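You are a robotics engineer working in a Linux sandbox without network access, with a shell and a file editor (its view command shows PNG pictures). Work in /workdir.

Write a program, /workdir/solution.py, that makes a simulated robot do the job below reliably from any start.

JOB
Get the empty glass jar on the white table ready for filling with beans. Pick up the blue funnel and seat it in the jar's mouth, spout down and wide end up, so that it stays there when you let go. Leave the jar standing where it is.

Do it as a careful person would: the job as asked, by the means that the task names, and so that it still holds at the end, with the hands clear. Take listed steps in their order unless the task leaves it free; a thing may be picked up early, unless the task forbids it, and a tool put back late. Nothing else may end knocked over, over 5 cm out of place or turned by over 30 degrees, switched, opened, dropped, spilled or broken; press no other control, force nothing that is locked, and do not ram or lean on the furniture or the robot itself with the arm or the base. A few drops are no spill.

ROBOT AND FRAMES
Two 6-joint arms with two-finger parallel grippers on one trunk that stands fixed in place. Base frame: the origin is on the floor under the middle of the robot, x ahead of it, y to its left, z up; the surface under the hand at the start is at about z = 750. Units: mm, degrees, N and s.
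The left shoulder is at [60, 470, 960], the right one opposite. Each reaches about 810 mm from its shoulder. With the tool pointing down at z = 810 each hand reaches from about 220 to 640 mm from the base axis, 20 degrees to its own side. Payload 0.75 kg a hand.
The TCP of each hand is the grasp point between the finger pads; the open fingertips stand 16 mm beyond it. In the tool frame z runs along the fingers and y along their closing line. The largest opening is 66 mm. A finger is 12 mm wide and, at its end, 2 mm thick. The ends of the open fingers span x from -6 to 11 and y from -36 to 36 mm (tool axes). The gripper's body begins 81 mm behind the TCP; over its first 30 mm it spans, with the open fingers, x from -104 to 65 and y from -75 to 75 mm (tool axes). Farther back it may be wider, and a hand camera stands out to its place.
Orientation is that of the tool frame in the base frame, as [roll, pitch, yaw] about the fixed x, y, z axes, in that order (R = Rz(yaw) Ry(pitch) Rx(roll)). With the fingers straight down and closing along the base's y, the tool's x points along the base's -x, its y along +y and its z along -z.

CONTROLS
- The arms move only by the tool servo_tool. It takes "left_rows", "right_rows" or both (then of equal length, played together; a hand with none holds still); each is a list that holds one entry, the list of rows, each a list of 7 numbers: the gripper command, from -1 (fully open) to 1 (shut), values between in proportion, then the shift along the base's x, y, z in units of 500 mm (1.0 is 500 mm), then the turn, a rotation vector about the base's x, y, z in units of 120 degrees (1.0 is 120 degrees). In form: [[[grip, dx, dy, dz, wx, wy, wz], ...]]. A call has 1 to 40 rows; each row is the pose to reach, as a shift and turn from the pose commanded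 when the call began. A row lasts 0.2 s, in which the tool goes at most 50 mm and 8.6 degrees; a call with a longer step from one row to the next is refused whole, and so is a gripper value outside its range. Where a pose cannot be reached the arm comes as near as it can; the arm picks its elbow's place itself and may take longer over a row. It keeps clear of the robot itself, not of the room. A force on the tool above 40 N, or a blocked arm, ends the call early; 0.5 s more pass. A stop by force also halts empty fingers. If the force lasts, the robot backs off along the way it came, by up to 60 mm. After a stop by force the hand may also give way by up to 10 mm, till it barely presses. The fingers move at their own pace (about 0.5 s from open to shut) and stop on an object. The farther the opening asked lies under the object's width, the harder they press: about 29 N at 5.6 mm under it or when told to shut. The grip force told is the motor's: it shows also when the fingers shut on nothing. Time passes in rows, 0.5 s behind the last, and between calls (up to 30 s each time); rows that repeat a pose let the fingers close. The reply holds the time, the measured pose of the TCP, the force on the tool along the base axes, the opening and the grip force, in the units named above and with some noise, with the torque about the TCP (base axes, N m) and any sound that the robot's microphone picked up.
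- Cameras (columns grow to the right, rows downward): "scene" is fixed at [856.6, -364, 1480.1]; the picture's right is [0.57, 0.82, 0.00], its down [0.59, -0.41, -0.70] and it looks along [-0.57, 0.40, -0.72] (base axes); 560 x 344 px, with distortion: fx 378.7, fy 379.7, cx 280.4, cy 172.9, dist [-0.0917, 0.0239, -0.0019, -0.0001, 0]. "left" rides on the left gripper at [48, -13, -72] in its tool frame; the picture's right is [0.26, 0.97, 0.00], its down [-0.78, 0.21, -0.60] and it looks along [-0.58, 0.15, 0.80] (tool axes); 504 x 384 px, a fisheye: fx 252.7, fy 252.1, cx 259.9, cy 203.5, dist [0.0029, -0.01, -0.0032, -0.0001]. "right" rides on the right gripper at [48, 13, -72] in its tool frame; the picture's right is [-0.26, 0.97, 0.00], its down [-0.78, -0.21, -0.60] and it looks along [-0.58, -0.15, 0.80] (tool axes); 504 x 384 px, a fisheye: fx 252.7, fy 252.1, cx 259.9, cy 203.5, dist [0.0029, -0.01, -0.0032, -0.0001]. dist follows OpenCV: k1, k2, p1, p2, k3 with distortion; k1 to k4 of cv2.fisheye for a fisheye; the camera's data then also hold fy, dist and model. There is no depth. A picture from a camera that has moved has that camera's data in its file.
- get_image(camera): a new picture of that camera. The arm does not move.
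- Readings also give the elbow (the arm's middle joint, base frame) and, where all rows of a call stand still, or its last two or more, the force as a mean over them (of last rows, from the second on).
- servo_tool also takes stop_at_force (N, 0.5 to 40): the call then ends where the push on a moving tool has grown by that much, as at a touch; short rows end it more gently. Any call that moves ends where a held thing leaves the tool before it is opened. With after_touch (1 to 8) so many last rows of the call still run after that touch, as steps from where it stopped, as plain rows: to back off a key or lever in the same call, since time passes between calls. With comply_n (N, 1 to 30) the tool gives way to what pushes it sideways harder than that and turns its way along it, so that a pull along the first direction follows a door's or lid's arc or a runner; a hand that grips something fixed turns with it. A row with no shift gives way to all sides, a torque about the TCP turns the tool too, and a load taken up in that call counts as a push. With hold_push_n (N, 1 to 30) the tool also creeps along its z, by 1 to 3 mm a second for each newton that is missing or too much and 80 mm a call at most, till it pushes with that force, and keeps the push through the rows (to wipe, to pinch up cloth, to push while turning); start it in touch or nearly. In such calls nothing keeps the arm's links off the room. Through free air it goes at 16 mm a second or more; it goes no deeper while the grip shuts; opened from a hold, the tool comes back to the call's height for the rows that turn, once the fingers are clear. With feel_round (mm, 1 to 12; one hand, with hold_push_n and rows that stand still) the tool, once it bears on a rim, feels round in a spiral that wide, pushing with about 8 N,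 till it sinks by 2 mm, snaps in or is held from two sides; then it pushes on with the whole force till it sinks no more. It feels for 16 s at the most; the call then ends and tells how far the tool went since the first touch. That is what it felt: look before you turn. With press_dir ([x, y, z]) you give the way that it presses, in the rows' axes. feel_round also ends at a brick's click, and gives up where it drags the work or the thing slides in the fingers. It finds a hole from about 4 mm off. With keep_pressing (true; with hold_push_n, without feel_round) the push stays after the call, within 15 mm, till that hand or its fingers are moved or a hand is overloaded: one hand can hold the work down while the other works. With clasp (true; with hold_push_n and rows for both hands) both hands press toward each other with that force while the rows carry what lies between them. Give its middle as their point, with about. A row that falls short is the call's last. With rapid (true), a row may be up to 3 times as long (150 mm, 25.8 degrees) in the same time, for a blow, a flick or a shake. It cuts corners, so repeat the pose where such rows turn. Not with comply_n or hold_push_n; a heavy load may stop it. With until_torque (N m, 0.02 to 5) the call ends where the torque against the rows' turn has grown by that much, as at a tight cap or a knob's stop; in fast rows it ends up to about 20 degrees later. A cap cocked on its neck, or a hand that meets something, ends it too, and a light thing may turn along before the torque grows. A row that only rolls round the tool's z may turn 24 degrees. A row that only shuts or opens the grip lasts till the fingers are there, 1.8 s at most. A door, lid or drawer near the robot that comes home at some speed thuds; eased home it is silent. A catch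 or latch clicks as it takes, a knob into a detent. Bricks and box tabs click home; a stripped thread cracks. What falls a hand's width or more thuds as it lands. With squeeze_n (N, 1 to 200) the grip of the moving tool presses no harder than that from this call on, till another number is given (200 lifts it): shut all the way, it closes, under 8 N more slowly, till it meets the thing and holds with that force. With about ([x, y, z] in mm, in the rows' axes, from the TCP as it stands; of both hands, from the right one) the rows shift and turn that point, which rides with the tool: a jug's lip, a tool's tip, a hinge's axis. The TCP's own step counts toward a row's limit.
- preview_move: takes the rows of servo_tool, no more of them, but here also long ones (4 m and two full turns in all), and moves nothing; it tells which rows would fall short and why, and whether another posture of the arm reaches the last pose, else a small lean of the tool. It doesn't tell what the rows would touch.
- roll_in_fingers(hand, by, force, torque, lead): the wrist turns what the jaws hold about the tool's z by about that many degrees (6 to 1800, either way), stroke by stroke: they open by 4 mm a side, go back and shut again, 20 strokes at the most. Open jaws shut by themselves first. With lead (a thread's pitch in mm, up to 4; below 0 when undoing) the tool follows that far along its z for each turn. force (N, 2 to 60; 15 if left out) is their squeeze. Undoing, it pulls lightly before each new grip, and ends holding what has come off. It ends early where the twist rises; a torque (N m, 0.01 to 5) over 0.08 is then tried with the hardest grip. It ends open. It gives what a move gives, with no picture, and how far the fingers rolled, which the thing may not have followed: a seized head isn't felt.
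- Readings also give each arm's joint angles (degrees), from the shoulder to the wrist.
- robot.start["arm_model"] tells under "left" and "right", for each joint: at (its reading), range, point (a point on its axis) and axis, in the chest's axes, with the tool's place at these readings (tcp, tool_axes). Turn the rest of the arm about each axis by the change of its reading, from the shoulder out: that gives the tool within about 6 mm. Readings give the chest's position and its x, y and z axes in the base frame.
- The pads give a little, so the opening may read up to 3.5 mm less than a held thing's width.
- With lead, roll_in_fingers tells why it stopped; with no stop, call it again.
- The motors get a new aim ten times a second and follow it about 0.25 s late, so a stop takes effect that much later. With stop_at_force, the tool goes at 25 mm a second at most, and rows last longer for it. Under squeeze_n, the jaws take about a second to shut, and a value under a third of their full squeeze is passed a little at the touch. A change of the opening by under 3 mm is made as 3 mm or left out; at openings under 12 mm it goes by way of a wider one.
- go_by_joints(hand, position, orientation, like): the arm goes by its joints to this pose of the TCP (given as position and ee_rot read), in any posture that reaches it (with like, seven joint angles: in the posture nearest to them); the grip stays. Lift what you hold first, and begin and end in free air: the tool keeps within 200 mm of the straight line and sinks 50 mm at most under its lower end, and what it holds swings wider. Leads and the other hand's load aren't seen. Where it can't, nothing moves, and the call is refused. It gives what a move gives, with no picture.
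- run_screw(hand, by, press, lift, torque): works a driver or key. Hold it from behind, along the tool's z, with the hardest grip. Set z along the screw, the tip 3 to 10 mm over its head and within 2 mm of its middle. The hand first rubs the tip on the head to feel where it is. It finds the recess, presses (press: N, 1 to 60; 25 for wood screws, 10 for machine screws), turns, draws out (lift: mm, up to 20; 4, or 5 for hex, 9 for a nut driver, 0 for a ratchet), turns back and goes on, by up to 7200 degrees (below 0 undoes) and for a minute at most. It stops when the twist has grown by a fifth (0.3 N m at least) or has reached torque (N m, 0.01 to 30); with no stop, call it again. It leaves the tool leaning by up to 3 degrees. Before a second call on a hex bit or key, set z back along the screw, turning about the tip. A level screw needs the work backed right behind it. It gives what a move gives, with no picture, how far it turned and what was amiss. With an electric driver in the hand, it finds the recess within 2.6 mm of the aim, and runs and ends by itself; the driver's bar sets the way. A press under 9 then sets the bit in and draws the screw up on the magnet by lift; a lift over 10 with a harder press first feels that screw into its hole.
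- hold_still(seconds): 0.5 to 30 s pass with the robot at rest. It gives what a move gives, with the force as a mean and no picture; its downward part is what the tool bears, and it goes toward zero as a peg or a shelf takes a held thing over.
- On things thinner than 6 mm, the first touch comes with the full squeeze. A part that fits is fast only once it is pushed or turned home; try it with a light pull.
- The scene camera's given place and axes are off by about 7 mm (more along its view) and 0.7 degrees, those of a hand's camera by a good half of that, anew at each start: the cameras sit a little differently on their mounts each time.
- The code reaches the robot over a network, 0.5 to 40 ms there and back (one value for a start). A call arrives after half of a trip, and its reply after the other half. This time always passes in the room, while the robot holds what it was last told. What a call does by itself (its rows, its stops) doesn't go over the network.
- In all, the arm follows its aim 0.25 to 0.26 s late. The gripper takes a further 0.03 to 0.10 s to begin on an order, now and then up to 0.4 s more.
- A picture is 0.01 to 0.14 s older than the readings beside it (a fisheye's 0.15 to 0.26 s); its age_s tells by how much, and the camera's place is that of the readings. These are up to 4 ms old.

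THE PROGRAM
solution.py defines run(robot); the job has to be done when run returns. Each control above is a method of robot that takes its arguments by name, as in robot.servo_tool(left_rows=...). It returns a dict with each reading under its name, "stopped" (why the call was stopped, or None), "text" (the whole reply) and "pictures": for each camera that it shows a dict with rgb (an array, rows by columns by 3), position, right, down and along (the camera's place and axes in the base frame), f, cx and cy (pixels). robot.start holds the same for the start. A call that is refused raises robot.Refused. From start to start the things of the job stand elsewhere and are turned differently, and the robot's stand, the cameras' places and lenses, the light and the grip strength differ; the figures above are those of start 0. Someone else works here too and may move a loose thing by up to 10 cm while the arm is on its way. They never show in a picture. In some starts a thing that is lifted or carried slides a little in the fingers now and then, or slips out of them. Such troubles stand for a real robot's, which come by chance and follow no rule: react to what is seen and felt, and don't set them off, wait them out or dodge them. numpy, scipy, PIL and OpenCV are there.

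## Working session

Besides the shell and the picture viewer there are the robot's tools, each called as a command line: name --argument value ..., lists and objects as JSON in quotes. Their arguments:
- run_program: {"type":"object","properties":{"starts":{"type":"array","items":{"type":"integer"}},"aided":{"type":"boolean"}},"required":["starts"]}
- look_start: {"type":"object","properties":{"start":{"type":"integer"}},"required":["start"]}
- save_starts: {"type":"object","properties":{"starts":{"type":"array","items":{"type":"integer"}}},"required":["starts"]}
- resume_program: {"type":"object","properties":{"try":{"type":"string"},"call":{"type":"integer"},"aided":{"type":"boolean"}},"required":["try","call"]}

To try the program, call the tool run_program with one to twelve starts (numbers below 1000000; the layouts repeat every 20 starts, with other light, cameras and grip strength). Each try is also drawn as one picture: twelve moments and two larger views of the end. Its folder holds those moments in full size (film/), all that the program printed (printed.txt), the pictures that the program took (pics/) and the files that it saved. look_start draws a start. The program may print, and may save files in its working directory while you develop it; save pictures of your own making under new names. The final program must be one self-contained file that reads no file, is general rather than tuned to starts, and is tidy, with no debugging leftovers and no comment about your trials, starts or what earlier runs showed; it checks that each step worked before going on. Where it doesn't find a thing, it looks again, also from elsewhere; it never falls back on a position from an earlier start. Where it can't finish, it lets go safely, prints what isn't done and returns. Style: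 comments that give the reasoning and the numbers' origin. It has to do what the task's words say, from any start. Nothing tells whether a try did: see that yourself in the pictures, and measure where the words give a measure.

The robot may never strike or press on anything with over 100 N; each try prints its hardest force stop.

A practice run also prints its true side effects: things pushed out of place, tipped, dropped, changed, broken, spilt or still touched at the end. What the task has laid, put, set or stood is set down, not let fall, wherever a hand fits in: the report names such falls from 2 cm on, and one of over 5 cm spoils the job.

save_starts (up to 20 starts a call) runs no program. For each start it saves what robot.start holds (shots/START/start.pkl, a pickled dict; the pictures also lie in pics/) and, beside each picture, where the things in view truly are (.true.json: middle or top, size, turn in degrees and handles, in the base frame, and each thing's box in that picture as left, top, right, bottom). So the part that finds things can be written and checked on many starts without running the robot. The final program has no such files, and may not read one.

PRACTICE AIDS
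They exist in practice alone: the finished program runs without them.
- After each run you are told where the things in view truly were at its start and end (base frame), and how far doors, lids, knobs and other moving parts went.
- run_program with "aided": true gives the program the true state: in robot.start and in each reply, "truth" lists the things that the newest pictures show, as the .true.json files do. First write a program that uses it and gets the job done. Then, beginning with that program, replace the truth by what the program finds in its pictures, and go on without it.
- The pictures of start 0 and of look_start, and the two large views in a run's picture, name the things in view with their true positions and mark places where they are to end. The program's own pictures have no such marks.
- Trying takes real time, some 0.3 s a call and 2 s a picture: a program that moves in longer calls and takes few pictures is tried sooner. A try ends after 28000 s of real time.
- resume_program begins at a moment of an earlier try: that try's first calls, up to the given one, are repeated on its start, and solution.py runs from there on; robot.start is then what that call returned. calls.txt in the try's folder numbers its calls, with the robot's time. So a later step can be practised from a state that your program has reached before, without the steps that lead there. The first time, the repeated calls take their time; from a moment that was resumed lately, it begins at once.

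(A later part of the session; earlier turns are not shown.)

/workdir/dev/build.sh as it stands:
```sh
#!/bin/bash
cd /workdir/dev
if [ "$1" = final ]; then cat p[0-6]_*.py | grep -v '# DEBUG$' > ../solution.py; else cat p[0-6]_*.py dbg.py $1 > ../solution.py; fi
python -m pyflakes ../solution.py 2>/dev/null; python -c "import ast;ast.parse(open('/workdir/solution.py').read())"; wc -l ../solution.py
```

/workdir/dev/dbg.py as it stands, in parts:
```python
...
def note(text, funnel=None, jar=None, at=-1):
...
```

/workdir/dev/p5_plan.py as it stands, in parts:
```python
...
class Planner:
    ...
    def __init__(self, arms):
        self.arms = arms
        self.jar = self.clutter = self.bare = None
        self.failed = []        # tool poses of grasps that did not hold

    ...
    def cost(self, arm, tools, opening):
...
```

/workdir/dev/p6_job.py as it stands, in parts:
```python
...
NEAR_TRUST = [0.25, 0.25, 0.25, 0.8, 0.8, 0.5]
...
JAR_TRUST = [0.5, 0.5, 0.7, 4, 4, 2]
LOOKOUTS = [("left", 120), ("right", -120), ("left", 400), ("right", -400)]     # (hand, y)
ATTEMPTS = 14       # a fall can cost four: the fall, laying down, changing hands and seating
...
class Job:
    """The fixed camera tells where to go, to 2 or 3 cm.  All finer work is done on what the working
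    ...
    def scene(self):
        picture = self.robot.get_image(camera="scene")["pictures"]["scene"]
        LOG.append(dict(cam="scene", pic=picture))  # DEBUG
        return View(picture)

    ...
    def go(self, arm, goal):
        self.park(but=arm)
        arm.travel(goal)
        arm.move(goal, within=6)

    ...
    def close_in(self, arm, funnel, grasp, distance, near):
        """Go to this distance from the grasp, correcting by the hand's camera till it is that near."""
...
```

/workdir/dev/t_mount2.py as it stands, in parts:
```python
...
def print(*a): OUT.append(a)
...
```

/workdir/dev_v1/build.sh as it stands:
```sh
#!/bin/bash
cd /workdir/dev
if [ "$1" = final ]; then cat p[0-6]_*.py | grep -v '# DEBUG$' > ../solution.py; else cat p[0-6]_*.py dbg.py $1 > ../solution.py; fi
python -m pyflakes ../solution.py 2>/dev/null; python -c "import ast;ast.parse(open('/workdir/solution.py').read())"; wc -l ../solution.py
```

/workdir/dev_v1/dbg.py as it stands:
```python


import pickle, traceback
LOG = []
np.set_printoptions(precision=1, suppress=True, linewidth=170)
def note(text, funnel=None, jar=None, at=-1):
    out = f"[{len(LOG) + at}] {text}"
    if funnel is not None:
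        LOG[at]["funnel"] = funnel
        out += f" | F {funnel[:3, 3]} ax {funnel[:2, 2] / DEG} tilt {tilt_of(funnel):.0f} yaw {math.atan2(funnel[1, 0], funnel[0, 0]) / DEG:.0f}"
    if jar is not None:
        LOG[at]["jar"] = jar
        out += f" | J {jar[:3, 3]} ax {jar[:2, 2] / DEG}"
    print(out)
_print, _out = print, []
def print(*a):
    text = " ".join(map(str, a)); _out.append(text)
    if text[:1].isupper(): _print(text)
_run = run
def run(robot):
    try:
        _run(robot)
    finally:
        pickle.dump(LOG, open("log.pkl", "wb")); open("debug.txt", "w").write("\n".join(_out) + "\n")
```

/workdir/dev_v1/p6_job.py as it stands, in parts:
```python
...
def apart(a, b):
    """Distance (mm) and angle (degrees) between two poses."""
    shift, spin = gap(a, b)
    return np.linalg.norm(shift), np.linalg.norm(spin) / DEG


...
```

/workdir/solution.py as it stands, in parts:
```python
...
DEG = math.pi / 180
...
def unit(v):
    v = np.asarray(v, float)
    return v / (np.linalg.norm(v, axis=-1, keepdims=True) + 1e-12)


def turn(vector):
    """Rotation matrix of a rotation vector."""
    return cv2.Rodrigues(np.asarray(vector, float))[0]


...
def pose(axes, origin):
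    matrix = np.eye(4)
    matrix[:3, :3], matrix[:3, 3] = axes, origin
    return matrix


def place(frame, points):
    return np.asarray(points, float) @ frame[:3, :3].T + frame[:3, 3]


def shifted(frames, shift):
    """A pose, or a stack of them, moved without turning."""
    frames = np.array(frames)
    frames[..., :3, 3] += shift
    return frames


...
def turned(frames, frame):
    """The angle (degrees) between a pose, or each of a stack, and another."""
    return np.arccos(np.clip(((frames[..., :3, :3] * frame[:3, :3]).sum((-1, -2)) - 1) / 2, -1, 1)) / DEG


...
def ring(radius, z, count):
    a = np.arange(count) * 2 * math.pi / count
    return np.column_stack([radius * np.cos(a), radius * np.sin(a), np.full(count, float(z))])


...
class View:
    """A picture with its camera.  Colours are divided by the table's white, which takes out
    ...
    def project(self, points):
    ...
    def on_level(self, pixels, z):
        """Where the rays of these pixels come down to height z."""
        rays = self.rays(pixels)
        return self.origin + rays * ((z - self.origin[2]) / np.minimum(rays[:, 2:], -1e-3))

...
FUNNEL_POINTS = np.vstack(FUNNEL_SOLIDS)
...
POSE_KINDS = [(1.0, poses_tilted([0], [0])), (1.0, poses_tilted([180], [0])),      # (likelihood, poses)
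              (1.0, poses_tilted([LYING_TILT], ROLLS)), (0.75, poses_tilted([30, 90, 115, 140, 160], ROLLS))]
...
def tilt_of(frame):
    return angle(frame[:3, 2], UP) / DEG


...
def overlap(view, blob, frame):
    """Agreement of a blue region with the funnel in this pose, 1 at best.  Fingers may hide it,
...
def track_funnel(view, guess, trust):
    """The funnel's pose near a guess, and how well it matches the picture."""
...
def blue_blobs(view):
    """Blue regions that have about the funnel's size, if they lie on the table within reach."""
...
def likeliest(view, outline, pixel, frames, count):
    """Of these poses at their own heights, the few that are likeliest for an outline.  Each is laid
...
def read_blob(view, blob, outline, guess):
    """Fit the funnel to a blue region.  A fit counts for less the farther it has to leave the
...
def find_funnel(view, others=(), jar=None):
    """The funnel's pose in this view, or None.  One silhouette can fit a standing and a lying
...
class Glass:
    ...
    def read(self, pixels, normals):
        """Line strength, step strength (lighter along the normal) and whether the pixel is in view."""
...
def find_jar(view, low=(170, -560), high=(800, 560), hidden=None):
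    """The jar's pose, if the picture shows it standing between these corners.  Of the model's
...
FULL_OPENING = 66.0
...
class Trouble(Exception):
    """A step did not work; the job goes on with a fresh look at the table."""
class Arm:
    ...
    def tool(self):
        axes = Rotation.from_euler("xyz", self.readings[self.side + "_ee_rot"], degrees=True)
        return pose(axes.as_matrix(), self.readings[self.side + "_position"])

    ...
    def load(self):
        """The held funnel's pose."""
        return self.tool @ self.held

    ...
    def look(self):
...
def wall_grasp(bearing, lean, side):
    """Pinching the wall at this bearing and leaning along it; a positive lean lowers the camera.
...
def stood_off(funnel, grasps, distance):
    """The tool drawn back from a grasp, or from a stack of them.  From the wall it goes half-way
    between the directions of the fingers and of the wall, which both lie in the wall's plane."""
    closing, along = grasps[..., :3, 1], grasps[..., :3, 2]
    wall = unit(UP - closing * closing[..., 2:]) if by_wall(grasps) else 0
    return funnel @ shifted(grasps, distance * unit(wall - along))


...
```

View /workdir/v/z.png

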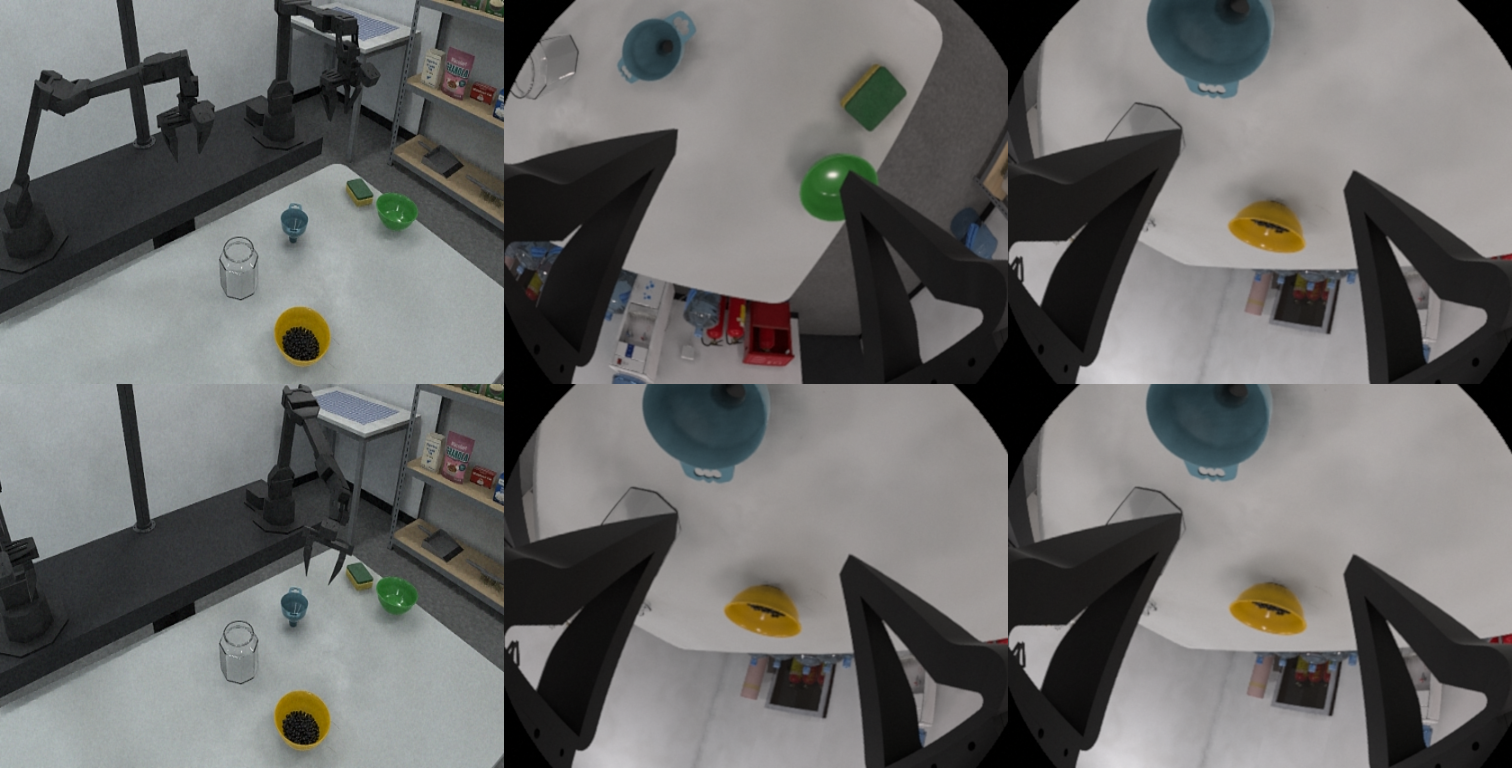

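```bash
cd /workdir; cat > dev/t_145.py <<'EOF'
import json,sys,time
from PIL import Image
exec(open('/workdir/solution.py').read())
np.set_printoptions(precision=1,suppress=True,linewidth=170)
d='/workdir/runs/022_start145/pics/'
def V(n):
    p=json.load(open(d+n+'.json')); p['rgb']=np.array(Image.open(d+n+'.png').convert('RGB')); return View(p)
def show(f):
    if f is None: return None
    return f"{f[:3,3]} tilt {tilt_of(f):.0f} ax {f[:2,2]/DEG} yaw {math.atan2(f[1,0],f[0,0])/DEG:.0f}"
views=[V(n) for n in ('001_scene','002_left','003_right')]
jar=find_jar(views[0]); print('jar',show(jar))
for v in views:
    print(show(find_funnel(v,[o for o in views if o is not v],jar)), '| alone', show(find_funnel(v,[],jar)))
for n in ('008_left','009_scene','010_scene','011_left','017_left'):
    v=V(n); print(n, show(find_funnel(v,[],jar)))
    for blob,outline,pixel in blue_blobs(v):
        print('  blob',blob.sum(),pixel)
        for lk,frames in POSE_KINDS:
            for g in likeliest(v,outline,pixel,frames,1):
                m,f=read_blob(v,blob,outline,g); print('    ',round(m,2),show(g),'->',show(f), round(overlap(v,blob,f),2))
EOF
python dev/t_145.py; cat runs/022_start145/pics/001_scene.json
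```

```text
jar [479.5  -5.9 861.9] tilt 0 ax [-0. -0.] yaw 60
[442.4 225.4 812.5] tilt 1 ax [-0.6 -0. ] yaw -43 | alone [442.4 225.4 812.5] tilt 1 ax [-0.6 -0. ] yaw -43
[411.1 237.7 820.1] tilt 2 ax [0.3 2.3] yaw -45 | alone [411.1 237.7 820.1] tilt 2 ax [0.3 2.3] yaw -45
None | alone None
008_left None
  blob 9042 [201.9  41.8]
     0.37 [421.4 234.6 816.9] tilt 0 ax [0. 0.] yaw 75 -> [416.7 242.8 835.2] tilt 15 ax [ -9.4 -11.1] yaw 91 0.86
     0.38 [421.4 234.6 816.9] tilt 0 ax [0. 0.] yaw -105 -> [416.2 243.5 835.8] tilt 15 ax [-10.  -11.4] yaw -84 0.87
     0.13 [417.6 203.2 751.7] tilt 180 ax [-0. -0.] yaw 30 -> [421.6 206.3 763.1] tilt 151 ax [-25.1 -12.5] yaw 12 0.8
     0.08 [417.6 203.2 751.7] tilt 180 ax [-0. -0.] yaw -150 -> [415.  209.9 770.1] tilt 145 ax [-30.1 -12.3] yaw -170 0.8
     0.29 [422.  199.7 797.2] tilt 59 ax [-12.8 -47.6] yaw -46 -> [420.5 219.5 810.2] tilt 71 ax [-25.3 -48. ] yaw -54 0.78
     0.24 [422.  199.7 797.2] tilt 59 ax [-12.8 -47.6] yaw 134 -> [421.6 214.4 806. ] tilt 73 ax [-16.8 -52.2] yaw 145 0.81
     0.23 [414.7 206.3 790.6] tilt 90 ax [-14.8 -55.3] yaw 165 -> [420.5 211.9 802.7] tilt 74 ax [-17.5 -52.3] yaw 148 0.81
     0.28 [414.7 206.3 790.6] tilt 90 ax [-14.8 -55.3] yaw -15 -> [414.6 234.6 822.7] tilt 79 ax [-17.5 -53.4] yaw -20 0.83
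009_scene [441.6 226.  812. ] tilt 1 ax [-1.   0.5] yaw -43
  blob 725 [326.4 198. ]
     0.84 [445.1 222.7 815. ] tilt 0 ax [0. 0.] yaw -45 -> [441.6 226.  812. ] tilt 1 ax [-1.   0.5] yaw -43 0.91
     0.76 [445.1 222.7 815. ] tilt 0 ax [0. 0.] yaw 135 -> [442.5 225.3 813.1] tilt 0 ax [-0.1 -0.3] yaw 137 0.89
     0.56 [409.9 256.  753.9] tilt 180 ax [ 0. -0.] yaw 135 -> [408.3 257.4 755.4] tilt 178 ax [-2.   0.9] yaw 131 0.87
     0.54 [409.9 256.  753.9] tilt 180 ax [ 0. -0.] yaw -45 -> [408.9 256.6 755.6] tilt 178 ax [-2.   1.4] yaw -45 0.87
     0.68 [417.4 249.7 797.5] tilt 59 ax [-34.9  34.9] yaw 135 -> [425.7 240.8 794.8] tilt 74 ax [-40.4  37.2] yaw 138 0.9
     0.57 [417.4 249.7 797.5] tilt 59 ax [-34.9  34.9] yaw -45 -> [427.1 239.5 794.8] tilt 81 ax [-41.7  38.3] yaw -38 0.92
     0.73 [444.1 224.3 807.2] tilt 90 ax [-40.5  40.5] yaw -79 -> [434.4 232.7 803. ] tilt 81 ax [-41.8  38.3] yaw -37 0.89
     0.6 [444.1 224.3 807.2] tilt 90 ax [-40.5  40.5] yaw 85 -> [433.3 233.6 803.3] tilt 73 ax [-40.3  37.1] yaw 138 0.89
010_scene [441.9 225.7 812.2] tilt 1 ax [-0.6  0.2] yaw -43
  blob 721 [326.5 197.9]
     0.83 [444.8 222.9 815. ] tilt 0 ax [0. 0.] yaw -45 -> [441.9 225.7 812.2] tilt 1 ax [-0.6  0.2] yaw -43 0.91
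     0.74 [444.8 222.9 815. ] tilt 0 ax [0. 0.] yaw 135 -> [442.5 225.2 813.1] tilt 1 ax [ 0.1 -0.5] yaw 137 0.89
     0.57 [409.6 256.2 753.9] tilt 180 ax [ 0. -0.] yaw 135 -> [408.  257.7 755. ] tilt 177 ax [-1.   2.7] yaw 131 0.88
     0.54 [409.6 256.2 753.9] tilt 180 ax [ 0. -0.] yaw -45 -> [408.7 256.9 755.3] tilt 176 ax [-1.9  3.9] yaw -47 0.86
     0.66 [417.1 249.9 797.5] tilt 59 ax [-34.9  34.9] yaw 135 -> [425.8 240.7 794.6] tilt 75 ax [-40.7  37.4] yaw 139 0.89
     0.54 [417.1 249.9 797.5] tilt 59 ax [-34.9  34.9] yaw -45 -> [427.6 239.1 795.4] tilt 82 ax [-41.7  38.5] yaw -39 0.9
     0.72 [443.8 224.5 807.2] tilt 90 ax [-40.5  40.5] yaw -79 -> [434.8 232.3 803.3] tilt 82 ax [-41.7  38.5] yaw -38 0.88
     0.61 [443.8 224.5 807.2] tilt 90 ax [-40.5  40.5] yaw 85 -> [433.4 233.5 803.2] tilt 74 ax [-40.7  37.2] yaw 139 0.88
011_left None
  blob 9132 [201.7  42.1]
     0.25 [424.6 232.8 818.1] tilt 0 ax [0. 0.] yaw 15 -> [425.7 222.3 804.8] tilt 9 ax [-8.4 -1.1] yaw 16 0.8
     0.27 [424.6 232.8 818.1] tilt 0 ax [0. 0.] yaw -165 -> [424.4 226.9 815.2] tilt 8 ax [-3.6 -7.5] yaw -168 0.77
     0.13 [419.2 201.  753.2] tilt 180 ax [-0. -0.] yaw 15 -> [421.6 206.4 764.3] tilt 151 ax [-24.9 -13.1] yaw 10 0.8
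     0.08 [419.2 201.  753.2] tilt 180 ax [-0. -0.] yaw -165 -> [414.9 211.8 774.4] tilt 146 ax [-29.2 -14.1] yaw 179 0.81
     0.29 [423.  197.4 798.8] tilt 59 ax [-12.8 -47.6] yaw -31 -> [421.4 205.3 804.6] tilt 65 ax [-20.3 -47.7] yaw -53 0.79
     0.25 [423.  197.4 798.8] tilt 59 ax [-12.8 -47.6] yaw 149 -> [421.3 220.5 809.5] tilt 76 ax [-18.9 -52.3] yaw 144 0.8
     0.34 [413.8 220.3 817.9] tilt 30 ax [-20.3 -20.3] yaw 45 -> [416.5 227.4 817.1] tilt 23 ax [-18.7 -12.5] yaw 36 0.83
     0.33 [413.8 220.3 817.9] tilt 30 ax [-20.3 -20.3] yaw -135 -> [413.5 232.1 824.6] tilt 23 ax [-17.4 -14.3] yaw -139 0.84
017_left None
  blob 8930 [200.7  41.5]
     0.38 [421.3 234.  817.1] tilt 0 ax [0. 0.] yaw 75 -> [416.6 242.3 835. ] tilt 15 ax [ -9.3 -11.2] yaw 90 0.86
     0.39 [421.3 234.  817.1] tilt 0 ax [0. 0.] yaw -105 -> [417.1 241.7 834.4] tilt 14 ax [ -8.5 -11.1] yaw -95 0.87
     0.13 [417.7 202.5 752.1] tilt 180 ax [-0. -0.] yaw 30 -> [421.5 205.2 762.7] tilt 150 ax [-25.1 -13. ] yaw 11 0.8
     0.08 [417.7 202.5 752.1] tilt 180 ax [-0. -0.] yaw -150 -> [414.9 210.  771.4] tilt 145 ax [-29.8 -13.3] yaw -176 0.81
     0.14 [423.3 199.  797.5] tilt 59 ax [-12.8 -47.6] yaw -31 -> [424.9 197.2 784.4] tilt 79 ax [-16.6 -53.7] yaw -25 0.78
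     0.24 [423.3 199.  797.5] tilt 59 ax [-12.8 -47.6] yaw 149 -> [420.6 213.  804.1] tilt 74 ax [-17.7 -52.2] yaw 147 0.81
     0.23 [422.7 204.9 791.4] tilt 90 ax [-14.8 -55.3] yaw -15 -> [422.8 195.6 779.4] tilt 84 ax [-16.6 -54.6] yaw -20 0.81
     0.24 [422.7 204.9 791.4] tilt 90 ax [-14.8 -55.3] yaw 165 -> [420.2 212.6 803.1] tilt 75 ax [-18.1 -52.3] yaw 148 0.81
{"position": [1123.4, -410.9, 1556.5], "right": [0.5741, 0.8188, 0.0], "down": [0.4791, -0.3359, -0.8109], "along": [-0.664, 0.4655, -0.5851], "f": 421.7, "cx": 280.4, "cy": 172.9, "fy": 422.8, "dist": [-0.0917, 0.0239, -0.0019, -0.0001, 0], "model": "radial", "age_s": 0.07}
```

```bash
cd /workdir; grep -n "def line_up" -A 36 dev/p6_job.py; grep -n "FIRST_LOOK =" dev/p5_plan.py; cat dev/x_drop.py | head -40; cat dev/sum.py dev/dg.sh
```

```text
104:    def line_up(self, funnel):
105-        """Bring a hand before the best grasp, as judged from that hand's own view of the funnel,
106-        which may have been moved while the arm was on its way."""
107-        busy = None
108-        for _ in range(5):
109-            choice = self.planner.choose(funnel, busy)
110-            if choice is None:
111-                raise Trouble("no grasp of the funnel is within reach")
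112-            arm, grasp, _ = choice
113-            post = stood_off(funnel, grasp, FIRST_LOOK)
114-            if arm is busy and np.less(apart(arm.tool, post), (60, 30)).all():
115-                return *choice, funnel
116-            self.go(arm, post)
117-            busy, view = arm, arm.look()
118-            funnel = find_funnel(view, [self.scene()], self.planner.jar)
119-            if funnel is None:
120-                raise Trouble("the funnel is not where it was seen")
121-            middle = self.planner.jar[:2, 3]
122-            if np.linalg.norm(funnel[:2, 3] - middle) < 220:        # near enough to be in the hand's way
123-                jar = find_jar(view, middle - 50, middle + 50)
124-                self.planner.jar = self.planner.jar if jar is None else jar
125-            note("first look", funnel, None, -2)  # DEBUG
126-        raise Trouble("the funnel is somewhere else at each look")
127-
128-    def close_in(self, arm, funnel, grasp, distance, near):
129-        """Go to this distance from the grasp, correcting by the hand's camera till it is that near."""
130-        for _ in range(3):
131-            goal = stood_off(funnel, grasp, distance)
132-            if not np.isfinite(arm.strain(goal, spare=0.3)):
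133-                raise Trouble("the grasp has turned out to be out of reach")
134-            arm.move(goal, pace=12, within=near * 0.7)
135-            seen, match = track_funnel(arm.look(), funnel, NEAR_TRUST)
136-            note(f"close in {distance} match {match:.2f} moved {np.round(apart(seen, funnel), 1)}", seen)  # DEBUG
137-            if match < 0.45 or np.greater(apart(seen, funnel), (20, 15)).any():
138-                raise Trouble("the funnel is not where it was a moment ago")
139-            funnel = seen
140-            if np.less(apart(arm.tool, stood_off(funnel, grasp, distance)), (near, 6)).all():
14:FIRST_LOOK = 110.0          # from here the whole funnel shows, even 3 cm off its expected place

_seat, DROPS = Job.sight_jar, [4]
def seat(self, arm, view):
    if DROPS[0] == 0:
        return _seat(self, arm, view)
    DROPS[0] -= 1
    rng = np.random.default_rng(int(self.planner.jar[0, 3] * 100) + DROPS[0])
    spots = [s for s in self.planner.bare if np.linalg.norm(s[:2] - self.planner.jar[:2, 3]) > 140 and s[0] > 350]
    spot = shifted(STANDING, spots[rng.integers(min(60, len(spots)))] * [1, 1, 0])
    target = self.easiest(arm, spot); spot = spot[0]
    if target is not None:
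        arm.travel(target @ np.linalg.inv(arm.held))
    start = arm.tool; d = np.r_[unit(rng.normal(size=2)) * rng.uniform(0, 20), 0, rng.normal(size=3) * 2]
    arm.held = None; arm.grip = 0.8
    try: arm.play([arm.joints(nudged(start, d * k)) for k in (1, 2, 3)])
    except Trouble as t: print("Stop", t)
    self.robot.hold_still(seconds=2)
    for c in ("scene", arm.side):
        T = [t for t in self.robot.get_image(camera=c)["truth"] if t["name"] == "funnel"]
        if T: print("Dropped from", spot[:2, 3], "to", T[0]["centre"], "tilt", T[0].get("tilt"), "yaw", T[0].get("yaw")); break
    raise Trouble('practice drop')
Job.sight_jar = seat
ATTEMPTS = 26
import sys,re,glob
for d in sorted(glob.glob(f'/workdir/runs/{sys.argv[1]}*/debug.txt')):
    t=open(d).read(); name=d.split('/')[-2]
    seated=re.findall(r'seated match (\S+) error (\S+) (\S+) (\S+)',t)
    holds=[float(x) for x in re.findall(r'hold match (\S+)',t)]
    slid=[max(map(abs,map(float,m.split()))) for m in re.findall(r'slid \[.*?\] \[(.*?)\]',t)]
    close=[float(x) for x in re.findall(r'close in \d+ match (\S+)',t)]
    found=[float(x) for x in re.findall(r'jar h \S+ found (\S+)',t)]
    F=[max(map(abs,eval(m))) for m in re.findall(r' F (\[[-\d., ]+,[-\d., ]+\]) q',t)]
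    print(name,'seated',seated,'minhold',min(holds,default=0),'maxslid',max(slid,default=0),'minclose',min(close,default=0),'minjar',min(found,default=0),'Fmax',max(F,default=0),'puts',len(re.findall(r'put: ',t)),'last' if 'last look' in t else 'NOLAST')
#!/bin/bash
# condensed debug log
grep -v -E "^  readings|^   put|mount" /workdir/runs/$1/debug.txt | grep -v -E "^  play .*\] $" | cut -c1-${2:-170}
```

```bash
cd /workdir; cat > dev/t_margin.py <<'EOF'
import json
from PIL import Image
exec(open('/workdir/solution.py').read())
p=json.load(open('/workdir/runs/022_start145/pics/008_left.json')); p['rgb']=np.array(Image.open('/workdir/runs/022_start145/pics/008_left.png').convert('RGB'))
v=View(p)
v.axes=np.column_stack([unit([0.26,0.97,0]),unit([-0.78,0.21,-0.6]),unit([-0.58,0.15,0.8])]); v.origin=np.array([48,-13,-72.])
for lean in range(-55,46,10):
    row=[]
    for side in (-1,1):
        g=wall_grasp(90*DEG,lean*DEG,side)
        for dist in (110,80):
            f=np.linalg.inv(stood_off(np.eye(4),g,dist))
            px=v.project(place(f,ring(43.5,0,48))); pa=v.project(place(f,FUNNEL_POINTS))
            row.append(f"s{side} d{dist}: rim rows {px[:,1].min():4.0f}..{px[:,1].max():4.0f} all {pa[:,1].min():4.0f} cols {px[:,0].min():4.0f}..{px[:,0].max():4.0f}")
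    print(lean,' | '.join(row[::2]))
for a in (9,12,15): print(a, v.project(v.origin+280*turn([0,-a*DEG,0])[:,2]))
print(v.project([(0,-33,16),(0,33,16)]))
EOF
python dev/t_margin.py
```

```text
-55 s-1 d110: rim rows  138.. 238 all  126 cols  243.. 336 | s1 d110: rim rows  118.. 215 all  100 cols  141.. 246
-45 s-1 d110: rim rows  123.. 225 all  110 cols  246.. 338 | s1 d110: rim rows  102.. 203 all   82 cols  145.. 249
-35 s-1 d110: rim rows  109.. 213 all   95 cols  248.. 342 | s1 d110: rim rows   87.. 191 all   65 cols  148.. 252
-25 s-1 d110: rim rows   96.. 200 all   81 cols  250.. 346 | s1 d110: rim rows   72.. 179 all   48 cols  151.. 255
-15 s-1 d110: rim rows   84.. 187 all   68 cols  253.. 351 | s1 d110: rim rows   58.. 166 all   32 cols  154.. 258
-5 s-1 d110: rim rows   72.. 174 all   56 cols  256.. 357 | s1 d110: rim rows   45.. 153 all   18 cols  157.. 262
5 s-1 d110: rim rows   62.. 161 all   45 cols  259.. 363 | s1 d110: rim rows   32.. 140 all    4 cols  159.. 265
15 s-1 d110: rim rows   53.. 147 all   35 cols  262.. 370 | s1 d110: rim rows   21.. 126 all   -9 cols  160.. 268
25 s-1 d110: rim rows   44.. 132 all   27 cols  265.. 377 | s1 d110: rim rows    9.. 111 all  -21 cols  161.. 271
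35 s-1 d110: rim rows   37.. 118 all   20 cols  268.. 385 | s1 d110: rim rows   -1..  96 all  -32 cols  162.. 274
45 s-1 d110: rim rows   30.. 103 all    1 cols  272.. 394 | s1 d110: rim rows  -11..  81 all  -42 cols  161.. 278
9 [249.22917823  80.57318934]
12 [245.82874314  93.42498134]
15 [242.50513939 106.29702933]
[[179.62841029 154.4633898 ]
 [334.4770107  190.3313276 ]]
```

```bash
cd /workdir; python - <<'EOF'
f='dev/p6_job.py'; s=open(f).read()
old=s[s.index("            self.go(arm, post)\n            busy, view = arm, arm.look()"):s.index("    def close_in(")]
new='''            self.go(arm, post)
            busy, seen = arm, self.sight_funnel(arm, funnel)
            if seen is None:
                self.planner.failed.append(funnel @ grasp)      # so that the next look is from elsewhere
                raise Trouble("the funnel is not where it was seen")
            funnel = seen
            note("first look", funnel, None, -2)  # DEBUG
        self.planner.failed.append(funnel @ grasp)
        raise Trouble("the funnel is somewhere else at each look")

    def sight_funnel(self, arm, expected):
        """The funnel as the hand's camera shows it, or None.  Cut off by a finger or the picture's edge,
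        it can only be followed from a pose that is nearly right; else it takes a wider view."""
        view = arm.look()
        funnel = find_funnel(view, [self.scene()], self.planner.jar)
        if funnel is None:
            funnel, match = track_funnel(view, expected, NEAR_TRUST)
            note(f"CUT OFF, followed with match {match:.2f}, moved {np.round(apart(expected, funnel), 1)}", funnel, None, -2)  # DEBUG
            if match < 0.6:
                self.step_back(arm, view, expected)
                view = arm.look()
                funnel = find_funnel(view, [self.scene()], self.planner.jar)
                note(f"WIDER {funnel is not None}", funnel, None, -2)  # DEBUG
        # The jar is measured too, where it is near enough to be in the hand's way.
        middle = self.planner.jar[:2, 3]
        if funnel is not None and np.linalg.norm(funnel[:2, 3] - middle) < 220:
            jar = find_jar(view, middle - 50, middle + 50)
            self.planner.jar = self.planner.jar if jar is None else jar
        return funnel

    def step_back(self, arm, view, expected):
        """Face what shows of the funnel from farther off, turning the hand no more than the arm needs."""
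        spots = [view.on_level(pixel, expected[2, 3])[0] for _, _, pixel in blue_blobs(view)]
        spots = [spot for spot in spots if np.linalg.norm(spot - expected[:3, 3]) < 150]
        spot = np.mean(spots or [expected[:3, 3]], 0)
        tools = np.array([pose(turn(spin * DEG) @ arm.tool[:3, :3], spot) @ pose(np.eye(3), -arm.mount - WIDE_VIEW)
                          for radius in (0, 15, 30) for spin in ring(radius, 0, 8)])
        costs = self.planner.cost(arm, tools, FULL_OPENING) + turned(tools, arm.tool) / 30
        if np.isfinite(costs.min()):
            self.go(arm, tools[np.argmin(costs)])

'''
s=s.replace(old,new)
old="""LOOKOUTS = ["""
new="""# From the camera to the funnel, in the tool frame: midway between the fingertips and the picture's
# edge, and far enough to leave 4 cm to either.
WIDE_VIEW = 280 * turn([0, -12 * DEG, 0])[:, 2]
LOOKOUTS = ["""
s=s.replace(old,new,1)
open(f,'w').write(s)
f='dev/p5_plan.py'; s=open(f).read()
s=s.replace("FIRST_LOOK = 110.0          # from here the whole funnel shows, even 3 cm off its expected place","FIRST_LOOK = 110.0          # from here the whole funnel shows past the fingers")
s=s.replace("self.failed = []        # tool poses of grasps that did not hold","self.failed = []        # tool poses of grasps that did not work out")
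open(f,'w').write(s)
EOF
cat > dev/x_bias.py <<'EOF'

_survey, BIAS = Job.survey, []
def survey(self):
    funnel = _survey(self)
    if not BIAS:
        rng = np.random.default_rng(int(abs(funnel[0, 3]) * 1000))
        BIAS.append(np.r_[unit(rng.normal(size=2)) * rng.uniform(35, 65), 0])
        print("Bias", BIAS[0])
    return shifted(funnel, BIAS[0])
Job.survey = survey
EOF
dev/build.sh; sed -n '/^NEAR_TRUST/,/^ATTEMPTS/p' solution.py
```

```text
1382 ../solution.py
NEAR_TRUST = [0.25, 0.25, 0.25, 0.8, 0.8, 0.5]
HELD_TRUST = [0.3, 0.3, 0.3, 0.4, 0.4, 0.4]
JAR_TRUST = [0.5, 0.5, 0.7, 4, 4, 2]
# From the camera to the funnel, in the tool frame: midway between the fingertips and the picture's
# edge, and far enough to leave 4 cm to either.
WIDE_VIEW = 280 * turn([0, -12 * DEG, 0])[:, 2]
LOOKOUTS = [("left", 120), ("right", -120), ("left", 400), ("right", -400)]     # (hand, y)
ATTEMPTS = 14       # a fall can cost four: the fall, laying down, changing hands and seating
```

run_program --starts '[145]' --aided false

```text
start 145: the program ran to its end; ended at 54 s after 46 calls; force stops 0; side effects: none; picture: runs/023_start145/film.png
truly, at the start (base frame, mm): funnel middle [422.0, 243.0, 786.0], turned -44.0 degrees; jar top [456.0, 10.0, 756.0], turned -29.0 degrees; glass jar middle [456.0, 10.0, 806.0], turned -29.0 degrees; sponge middle [415.0, 566.0, 766.0]; bowl middle [575.0, 565.0, 779.0], turned -90.0 degrees
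truly, at the end (base frame, mm): funnel middle [451.0, 10.0, 855.0], turned -7.0 degrees; jar top [456.0, 10.0, 756.0], turned -29.0 degrees; sponge middle [415.0, 566.0, 766.0]; flour scoop middle [292.0, -745.0, 771.0], turned -10.0 degrees; bowl middle [575.0, 565.0, 779.0], turned -90.0 degrees; glass stopper middle [602.0, -413.0, 772.0], turned -90.0 degrees
The funnel sits in the jar's mouth.
```

```bash
cd /workdir; dev/dg.sh 023_start145 | head -24; dev/build.sh x_bias.py
```

```text
  find jar [479.5  -5.9 861.9] [-0. -0.] 0.51
[0] survey | F [442.4 225.4 812.5] ax [-0.6 -0. ] tilt 1 yaw -43 | J [479.5  -5.9 861.9] ax [-0. -0.]
  options [('left', 'direct', 1.82), ('left', 'stand', 2.7), ('right', 'direct', inf)]
  options [('left', 'direct', 1.82), ('left', 'stand', 2.7), ('right', 'direct', inf)]
[3] CUT OFF, followed with match 0.84, moved [25.1  3.7] | F [422.  237.6 820.4] ax [ 2.  -0.2] tilt 2 yaw -46
[3] first look | F [422.  237.6 820.4] ax [ 2.  -0.2] tilt 2 yaw -46
  options [('left', 'direct', 1.28), ('left', 'stand', 2.3), ('right', 'direct', inf)]
[5] close in 80 match 0.94 moved [1.  0.5] | F [422.5 237.7 821.3] ax [2. 0.] tilt 2 yaw -46
[6] close in 42 match 0.94 moved [1.9 0.6] | F [424.2 237.2 821.9] ax [2.2 0.5] tilt 2 yaw -46
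[7] close in 0 match 0.83 moved [1.6 0.3] | F [425.5 236.8 822.8] ax [2.  0.7] tilt 2 yaw -47
[8] hold match 0.85 w 3.3 slid [-0.8  1.  -1.5] [ 1.7 -0.3 -2.3] | F [426.7 237.3 824.2] ax [4.2 2. ] tilt 5 yaw -45
[9] hold match 0.83 w 3.0 slid [-0.2  0.1 -0.3] [0.4 0.8 0.2] | F [426.3 236.9 963.6] ax [5.3 1.5] tilt 5 yaw -46
[10] hold match 0.83 w 3.3 slid [ 0.  -0.1  0.1] [-0.3 -0.8 -0.9] | F [412.4 -73.6 961.5] ax [-0.6  0.6] tilt 1 yaw -9
  find jar [462.3  16.1 861.2] [ 1.1 -1.1] 0.52
[10] sight jar | J [462.3  16.1 861.2] ax [ 1.1 -1.1]
[11] hold match 0.90 w 3.3 slid [-0.  -0.1 -0. ] [-0.1 -0.   0.1] | F [463.7  14.6 963.4] ax [ 1.2 -0.7] tilt 1 yaw -10
[11] jar h 70.0 found 0.46 seen 0.38 moved [-3.1 -0.4 -1.7] error 0.5 2.4 74.6 | J [459.2  15.7 858.8] ax [ 1.3 -1.1]
[12] hold match 0.89 w 3.0 slid [-0.1  0.   0. ] [0.2 0.1 0.2] | F [462.4  13.8 918.4] ax [ 1.3 -1.3] tilt 2 yaw -11
[12] jar h 30 found 0.50 seen 0.29 moved [ 0.5 -0.3  0. ] error 0.3 0.6 29.7 | J [460.7  14.5 858.8] ax [ 1.4 -1. ]
[13] hold match 0.89 w 3.0 slid [ 0.   0.1 -0.4] [-0.5  0.   0.4] | F [461.4  14.7 902.3] ax [ 1.3 -1.6] tilt 2 yaw -10
[13] jar h 13 found 0.49 seen 0.28 moved [-0.5  0.3  1. ] error 1.0 1.2 12.6 | J [460.6  14.5 859.7] ax [ 1.5 -0.6]
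[14] hold match 0.88 w 3.0 slid [-0.   0.   0.5] [ 0.5  0.1 -0.5] | F [462.2  14.1 899.8] ax [ 1.5 -0.7] tilt 2 yaw -10
[15] hold match 0.88 w 3.0 slid [-0.   0.1  0.1] [-0.1 -0.  -0. ] | F [461.4  15.2 896.5] ax [ 1.5 -0.7] tilt 2 yaw -10
[16] hold match 0.89 w 3.0 slid [ 0.1 -0.3 -0.1] [-0.1 -0.6 -0.1] | F [461.7  13.3 893.9] ax [ 1.6 -0.7] tilt 2 yaw -10
1392 ../solution.py
```

run_program --starts '[100,101,102,103,104,105,106,107,108,109,110,111]' --aided true

```text
start 100: the program ran to its end; ended at 101 s after 91 calls; force stops 0; side effects: none; picture: runs/024_start100/film.png
truly, at the start (base frame, mm): funnel middle [512.0, 107.0, 786.0], turned -13.0 degrees; glass jar middle [482.0, -170.0, 806.0], turned 25.0 degrees
truly, at the end (base frame, mm): funnel middle [477.0, -169.0, 856.0], turned -10.0 degrees; sponge middle [365.0, 566.0, 766.0]; bowl middle [525.0, 565.0, 779.0], turned -90.0 degrees; glass stopper middle [552.0, -413.0, 772.0], turned -90.0 degrees; flour scoop middle [242.0, -745.0, 771.0], turned -10.0 degrees; glass jar middle [482.0, -170.0, 806.0], turned 25.0 degrees; kitchen scale middle [469.0, -746.0, 759.0], turned -92.0 degrees
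truly, parts that move: kitchen scale tare button slides from 0 (shut) to 2 (open) mm: -0 at the start, -0 to -0 on the way, -0 at the end
Bias [ 37.5 -18.2   0. ]
The funnel sits in the jar's mouth.

start 101: the program ran to its end; ended at 51 s after 45 calls; force stops 0; side effects: none; picture: runs/024_start101/film.png
truly, at the start (base frame, mm): funnel middle [345.0, 0.0, 786.0], turned 61.0 degrees; jar top [410.0, -179.0, 756.0], turned -139.0 degrees; glass jar middle [410.0, -179.0, 806.0], turned -139.0 degrees; bowl middle [571.0, -185.0, 779.0], turned -90.0 degrees; glass stopper middle [552.0, -463.0, 772.0], turned -90.0 degrees
truly, at the end (base frame, mm): funnel middle [408.0, -183.0, 855.0], turned 63.0 degrees; sponge middle [365.0, 516.0, 766.0]; bowl middle [525.0, 515.0, 779.0], turned -90.0 degrees; glass stopper middle [552.0, -463.0, 772.0], turned -90.0 degrees; glass jar middle [410.0, -179.0, 806.0], turned -139.0 degrees
Bias [-15.4 -53.4   0. ]
The funnel sits in the jar's mouth.

start 102: the program ran to its end; ended at 104 s after 89 calls; force stops 0; side effects: none; picture: runs/024_start102/film.png
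truly, at the start (base frame, mm): funnel middle [604.0, 269.0, 786.0], turned 165.0 degrees; glass jar middle [508.0, -117.0, 806.0], turned -85.0 degrees
truly, at the end (base frame, mm): funnel middle [512.0, -119.0, 856.0], turned 170.0 degrees; sponge middle [415.0, 566.0, 766.0]; bowl middle [575.0, 565.0, 779.0], turned -90.0 degrees; flour scoop middle [292.0, -745.0, 771.0], turned -10.0 degrees; glass stopper middle [602.0, -413.0, 772.0], turned -90.0 degrees
Bias [ 32.7 -50.4   0. ]
The funnel sits in the jar's mouth.

start 103: the program ran to its end; ended at 59 s after 49 calls; force stops 0; side effects: none; picture: runs/024_start103/film.png
truly, at the start (base frame, mm): funnel middle [347.0, 102.0, 786.0], turned -156.0 degrees; glass jar middle [425.0, -140.0, 806.0], turned 68.0 degrees; glass stopper middle [502.0, -413.0, 772.0], turned -90.0 degrees; bowl middle [663.0, -135.0, 779.0], turned -90.0 degrees
truly, at the end (base frame, mm): funnel middle [429.0, -143.0, 856.0], turned 170.0 degrees; jar top [425.0, -140.0, 756.0], turned 68.0 degrees; sponge middle [315.0, 566.0, 766.0]; bowl middle [475.0, 565.0, 779.0], turned -90.0 degrees; glass stopper middle [502.0, -413.0, 772.0], turned -90.0 degrees; flour scoop middle [192.0, -745.0, 771.0], turned -10.0 degrees; kitchen scale middle [419.0, -746.0, 759.0], turned -92.0 degrees; glass jar middle [425.0, -140.0, 806.0], turned 68.0 degrees
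truly, parts that move: kitchen scale tare button slides from 0 (shut) to 2 (open) mm: -0 at the start, -0 to -0 on the way, -0 at the end
Bias [-6.1 59.5  0. ]
The funnel sits in the jar's mouth.

start 104: the program ran to its end; ended at 55 s after 47 calls; force stops 0; side effects: none; picture: runs/024_start104/film.png
truly, at the start (base frame, mm): funnel middle [313.0, 214.0, 786.0], turned 175.0 degrees; jar top [399.0, -41.0, 756.0], turned 48.0 degrees; glass jar middle [399.0, -41.0, 806.0], turned 48.0 degrees; bowl middle [475.0, 515.0, 779.0], turned -90.0 degrees; sponge middle [315.0, 516.0, 766.0]; bowl middle [602.0, -32.0, 779.0], turned -90.0 degrees
truly, at the end (base frame, mm): funnel middle [399.0, -46.0, 856.0], turned 97.0 degrees; jar top [399.0, -41.0, 756.0], turned 48.0 degrees; bowl middle [475.0, 515.0, 779.0], turned -90.0 degrees; glass stopper middle [502.0, -463.0, 772.0], turned -90.0 degrees
Bias [37.6  9.4  0. ]
The funnel sits in the jar's mouth.

start 105: the program ran to its end; ended at 59 s after 49 calls; force stops 0; side effects: none; picture: runs/024_start105/film.png
truly, at the start (base frame, mm): funnel middle [422.0, 243.0, 786.0], turned -44.0 degrees; glass jar middle [456.0, 10.0, 806.0], turned -29.0 degrees; sponge middle [415.0, 566.0, 766.0]; bowl middle [575.0, 565.0, 779.0], turned -90.0 degrees
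truly, at the end (base frame, mm): funnel middle [450.0, 10.0, 856.0], turned 0.0 degrees; jar top [456.0, 10.0, 756.0], turned -29.0 degrees; flour scoop middle [292.0, -745.0, 771.0], turned -10.0 degrees; bowl middle [575.0, 565.0, 779.0], turned -90.0 degrees; glass stopper middle [602.0, -413.0, 772.0], turned -90.0 degrees
Bias [-45.4 -26.2   0. ]
The funnel sits in the jar's mouth.

start 106: the program ran to its end; ended at 105 s after 92 calls; force stops 0; side effects: none; picture: runs/024_start106/film.png
truly, at the start (base frame, mm): funnel middle [563.0, 96.0, 786.0], turned -66.0 degrees; glass jar middle [478.0, -139.0, 806.0], turned -177.0 degrees; glass stopper middle [502.0, -413.0, 772.0], turned -90.0 degrees; bowl middle [664.0, -135.0, 779.0], turned -90.0 degrees
truly, at the end (base frame, mm): funnel middle [474.0, -136.0, 856.0], turned -30.0 degrees; sponge middle [315.0, 566.0, 766.0]; bowl middle [475.0, 565.0, 779.0], turned -90.0 degrees; glass stopper middle [502.0, -413.0, 772.0], turned -90.0 degrees; flour scoop middle [192.0, -745.0, 771.0], turned -10.0 degrees; kitchen scale middle [419.0, -746.0, 759.0], turned -92.0 degrees
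truly, parts that move: kitchen scale tare button slides from 0 (shut) to 2 (open) mm: -0 at the start, -0 to -0 on the way, -0 at the end
Bias [-11.2  45.6   0. ]
The funnel sits in the jar's mouth.

start 107: the program ran to its end; ended at 105 s after 95 calls; force stops 0; side effects: none; picture: runs/024_start107/film.png
truly, at the start (base frame, mm): funnel middle [551.0, 139.0, 786.0], turned -74.0 degrees; glass jar middle [561.0, -65.0, 806.0], turned 91.0 degrees; glass stopper middle [552.0, -413.0, 772.0], turned -90.0 degrees
truly, at the end (base frame, mm): funnel middle [561.0, -61.0, 856.0], turned -107.0 degrees; sponge middle [365.0, 566.0, 766.0]; bowl middle [525.0, 565.0, 779.0], turned -90.0 degrees; glass stopper middle [552.0, -413.0, 772.0], turned -90.0 degrees; flour scoop middle [242.0, -745.0, 771.0], turned -10.0 degrees
truly, parts that move: kitchen scale tare button slides from 0 (shut) to 2 (open) mm: -0 at the start, -0 to -0 on the way, -0 at the end
Bias [-39.5   3.4   0. ]
The funnel sits in the jar's mouth.

start 108: the program ran to its end; ended at 54 s after 49 calls; force stops 0; side effects: none; picture: runs/024_start108/film.png
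truly, at the start (base frame, mm): funnel middle [339.0, 252.0, 786.0], turned -1.0 degrees; glass jar middle [443.0, 112.0, 806.0], turned 60.0 degrees; sponge middle [315.0, 516.0, 766.0]; bowl middle [475.0, 515.0, 779.0], turned -90.0 degrees; bowl middle [602.0, -30.0, 779.0], turned -90.0 degrees
truly, at the end (base frame, mm): funnel middle [440.0, 116.0, 856.0], turned -40.0 degrees; jar top [443.0, 112.0, 756.0], turned 60.0 degrees; sponge middle [315.0, 516.0, 766.0]; bowl middle [475.0, 515.0, 779.0], turned -90.0 degrees; glass stopper middle [502.0, -463.0, 772.0], turned -90.0 degrees
Bias [ -5.2 -54.7   0. ]
The funnel sits in the jar's mouth.

start 109: the program ran to its end; ended at 49 s after 41 calls; force stops 0; side effects: none; picture: runs/024_start109/film.png
truly, at the start (base frame, mm): funnel middle [471.0, -45.0, 786.0], turned -54.0 degrees; jar top [347.0, -227.0, 756.0], turned 6.0 degrees; glass jar middle [347.0, -227.0, 806.0], turned 6.0 degrees; glass stopper middle [502.0, -413.0, 772.0], turned -90.0 degrees
truly, at the end (base frame, mm): funnel middle [344.0, -224.0, 856.0], turned -50.0 degrees; sponge middle [315.0, 566.0, 766.0]; bowl middle [475.0, 565.0, 779.0], turned -90.0 degrees; glass stopper middle [502.0, -413.0, 772.0], turned -90.0 degrees; glass jar middle [347.0, -227.0, 806.0], turned 6.0 degrees; flour scoop middle [192.0, -745.0, 771.0], turned -10.0 degrees; kitchen scale middle [419.0, -746.0, 759.0], turned -92.0 degrees; kitchen scale tare button middle [331.0, -798.0, 769.0], slid to -0.0 (shut 0.0, open 2.0)
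truly, parts that move: kitchen scale tare button slides from 0 (shut) to 2 (open) mm: -0 at the start, -0 to -0 on the way, -0 at the end
Bias [ 22.7 -33.1   0. ]
The funnel sits in the jar's mouth.

start 110: the program ran to its end; ended at 53 s after 49 calls; force stops 0; side effects: none; picture: runs/024_start110/film.png
truly, at the start (base frame, mm): funnel middle [301.0, -101.0, 786.0], turned -98.0 degrees; glass jar middle [437.0, -174.0, 806.0], turned -95.0 degrees; glass stopper middle [502.0, -463.0, 772.0], turned -90.0 degrees; bowl middle [562.0, -185.0, 779.0], turned -90.0 degrees
truly, at the end (base frame, mm): funnel middle [438.0, -169.0, 856.0], turned -103.0 degrees; sponge middle [315.0, 516.0, 766.0]; bowl middle [475.0, 515.0, 779.0], turned -90.0 degrees; glass stopper middle [502.0, -463.0, 772.0], turned -90.0 degrees; glass jar middle [437.0, -174.0, 806.0], turned -95.0 degrees
Bias [-14.4  47.4   0. ]
The funnel sits in the jar's mouth.

start 111: the program ran to its end; ended at 85 s after 65 calls; force stops 0; side effects: none; picture: runs/024_start111/film.png
truly, at the start (base frame, mm): funnel middle [445.0, 36.0, 786.0], turned -45.0 degrees; jar top [363.0, -179.0, 756.0], turned 146.0 degrees; glass jar middle [363.0, -179.0, 806.0], turned 146.0 degrees; bowl middle [532.0, -185.0, 779.0], turned -90.0 degrees
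truly, at the end (base frame, mm): funnel middle [361.0, -176.0, 855.0], turned -56.0 degrees; sponge middle [315.0, 516.0, 766.0]; bowl middle [475.0, 515.0, 779.0], turned -90.0 degrees; glass stopper middle [502.0, -463.0, 772.0], turned -90.0 degrees; glass jar middle [363.0, -179.0, 806.0], turned 146.0 degrees
Bias [-15.7  35.3   0. ]
Looking again: the funnel is not where it was a moment ago
The funnel sits in the jar's mouth.
```

```bash
cd /workdir; grep -E "CUT OFF|WIDER" runs/024_*/debug.txt | cut -c1-200; python dev/sum.py 024; dev/dg.sh 024_start111 | head -14
```

```text
runs/024_start100/debug.txt:[3] CUT OFF, followed with match 0.87, moved [33.2  1. ] | F [522.5 101.1 816.6] ax [-0.2  0.9] tilt 1 yaw -14
runs/024_start100/debug.txt:[25] CUT OFF, followed with match 0.89, moved [44.2  3.1] | F [397.6   7.1 823.3] ax [ 0.8 -3.2] tilt 3 yaw -8
runs/024_start109/debug.txt:[3] CUT OFF, followed with match 0.77, moved [54.1  2.5] | F [470.3 -50.8 817.5] ax [-0.9 -1.8] tilt 2 yaw -53
024_start100 seated [('0.87', '0.3', '3.5', '-2.5')] minhold 0.77 maxslid 4.2 minclose 0.89 minjar 0.5 Fmax 19.9 puts 14 last
024_start101 seated [('0.87', '1.6', '1.9', '-3.0')] minhold 0.88 maxslid 3.0 minclose 0.84 minjar 0.38 Fmax 18.5 puts 5 last
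024_start102 seated [('0.86', '1.7', '1.9', '-0.2')] minhold 0.82 maxslid 6.7 minclose 0.89 minjar 0.5 Fmax 19.1 puts 12 last
024_start103 seated [('0.86', '2.1', '1.8', '-0.1')] minhold 0.73 maxslid 5.6 minclose 0.86 minjar 0.41 Fmax 19.0 puts 5 last
024_start104 seated [('0.73', '1.9', '5.9', '-0.7')] minhold 0.81 maxslid 1.6 minclose 0.77 minjar 0.4 Fmax 21.0 puts 5 last
024_start105 seated [('0.85', '2.5', '1.7', '-4.6')] minhold 0.8 maxslid 4.0 minclose 0.81 minjar 0.51 Fmax 21.9 puts 4 last
024_start106 seated [('0.84', '2.1', '5.0', '-1.4')] minhold 0.86 maxslid 4.7 minclose 0.79 minjar 0.39 Fmax 23.4 puts 12 last
024_start107 seated [('0.84', '1.7', '3.6', '-1.1')] minhold 0.62 maxslid 5.0 minclose 0.77 minjar 0.41 Fmax 18.9 puts 14 last
024_start108 seated [('0.87', '1.8', '5.6', '-0.5')] minhold 0.83 maxslid 2.3 minclose 0.89 minjar 0.47 Fmax 21.5 puts 5 last
024_start109 seated [('0.88', '1.6', '3.6', '-0.2')] minhold 0.87 maxslid 3.2 minclose 0.89 minjar 0.39 Fmax 16.2 puts 4 last
024_start110 seated [('0.77', '3.1', '4.7', '0.1')] minhold 0.86 maxslid 3.5 minclose 0.7 minjar 0.48 Fmax 13.9 puts 4 last
024_start111 seated [('0.78', '0.4', '1.7', '-1.5')] minhold 0.74 maxslid 2.3 minclose 0.0 minjar 0.1 Fmax 20.3 puts 5 last
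   true [0] [445.0, 36.0, 786.0] tilt 0 yaw -45.0 jar [363.0, -179.0, 806.0]
   true [1] [445.0, 36.0, 786.0] tilt 0 yaw -45.0 jar [363.0, -179.0, 806.0]
   true [2] [445.0, 36.0, 786.0] tilt 0 yaw -45.0 jar [363.0, -179.0, 806.0]
  find jar [ 355.9 -192.9  862.1] [-0. -0.] 0.48
[0] survey | F [440.5  20.3 818.2] ax [-0.2  0.2] tilt 0 yaw -44 | J [ 355.9 -192.9  862.1] ax [-0. -0.]
  options [('left', 'direct', 4.54), ('left', 'stand', 2.5), ('right', 'direct', 1.6), ('right', 'stand', 2.71)]
Bias [-15.7  35.3   0. ]
  options [('left', 'direct', 4.58), ('left', 'stand', 2.44), ('right', 'direct', 1.79), ('right', 'stand', 2.84)]
   true [3] [445.0, 36.0, 786.0] tilt 0 yaw -45.0 jar [363.0, -179.0, 806.0]
   true [4] [445.0, 36.0, 786.0] tilt 0 yaw -45.0 jar [363.0, -179.0, 806.0]
[3] first look | F [445.8  37.6 823.5] ax [ 1.6 -3.5] tilt 4 yaw -48
  options [('left', 'direct', 4.19), ('left', 'stand', 2.57), ('right', 'direct', 1.24), ('right', 'stand', 2.29)]
   true [5] [434.0, 39.0, 786.0] tilt 0 yaw -45.0 jar [363.0, -179.0, 806.0]
[5] close in 80 match 0.89 moved [3.9 0.3] | F [448.8  37.3 825.8] ax [ 1.5 -3.7] tilt 4 yaw -48
```

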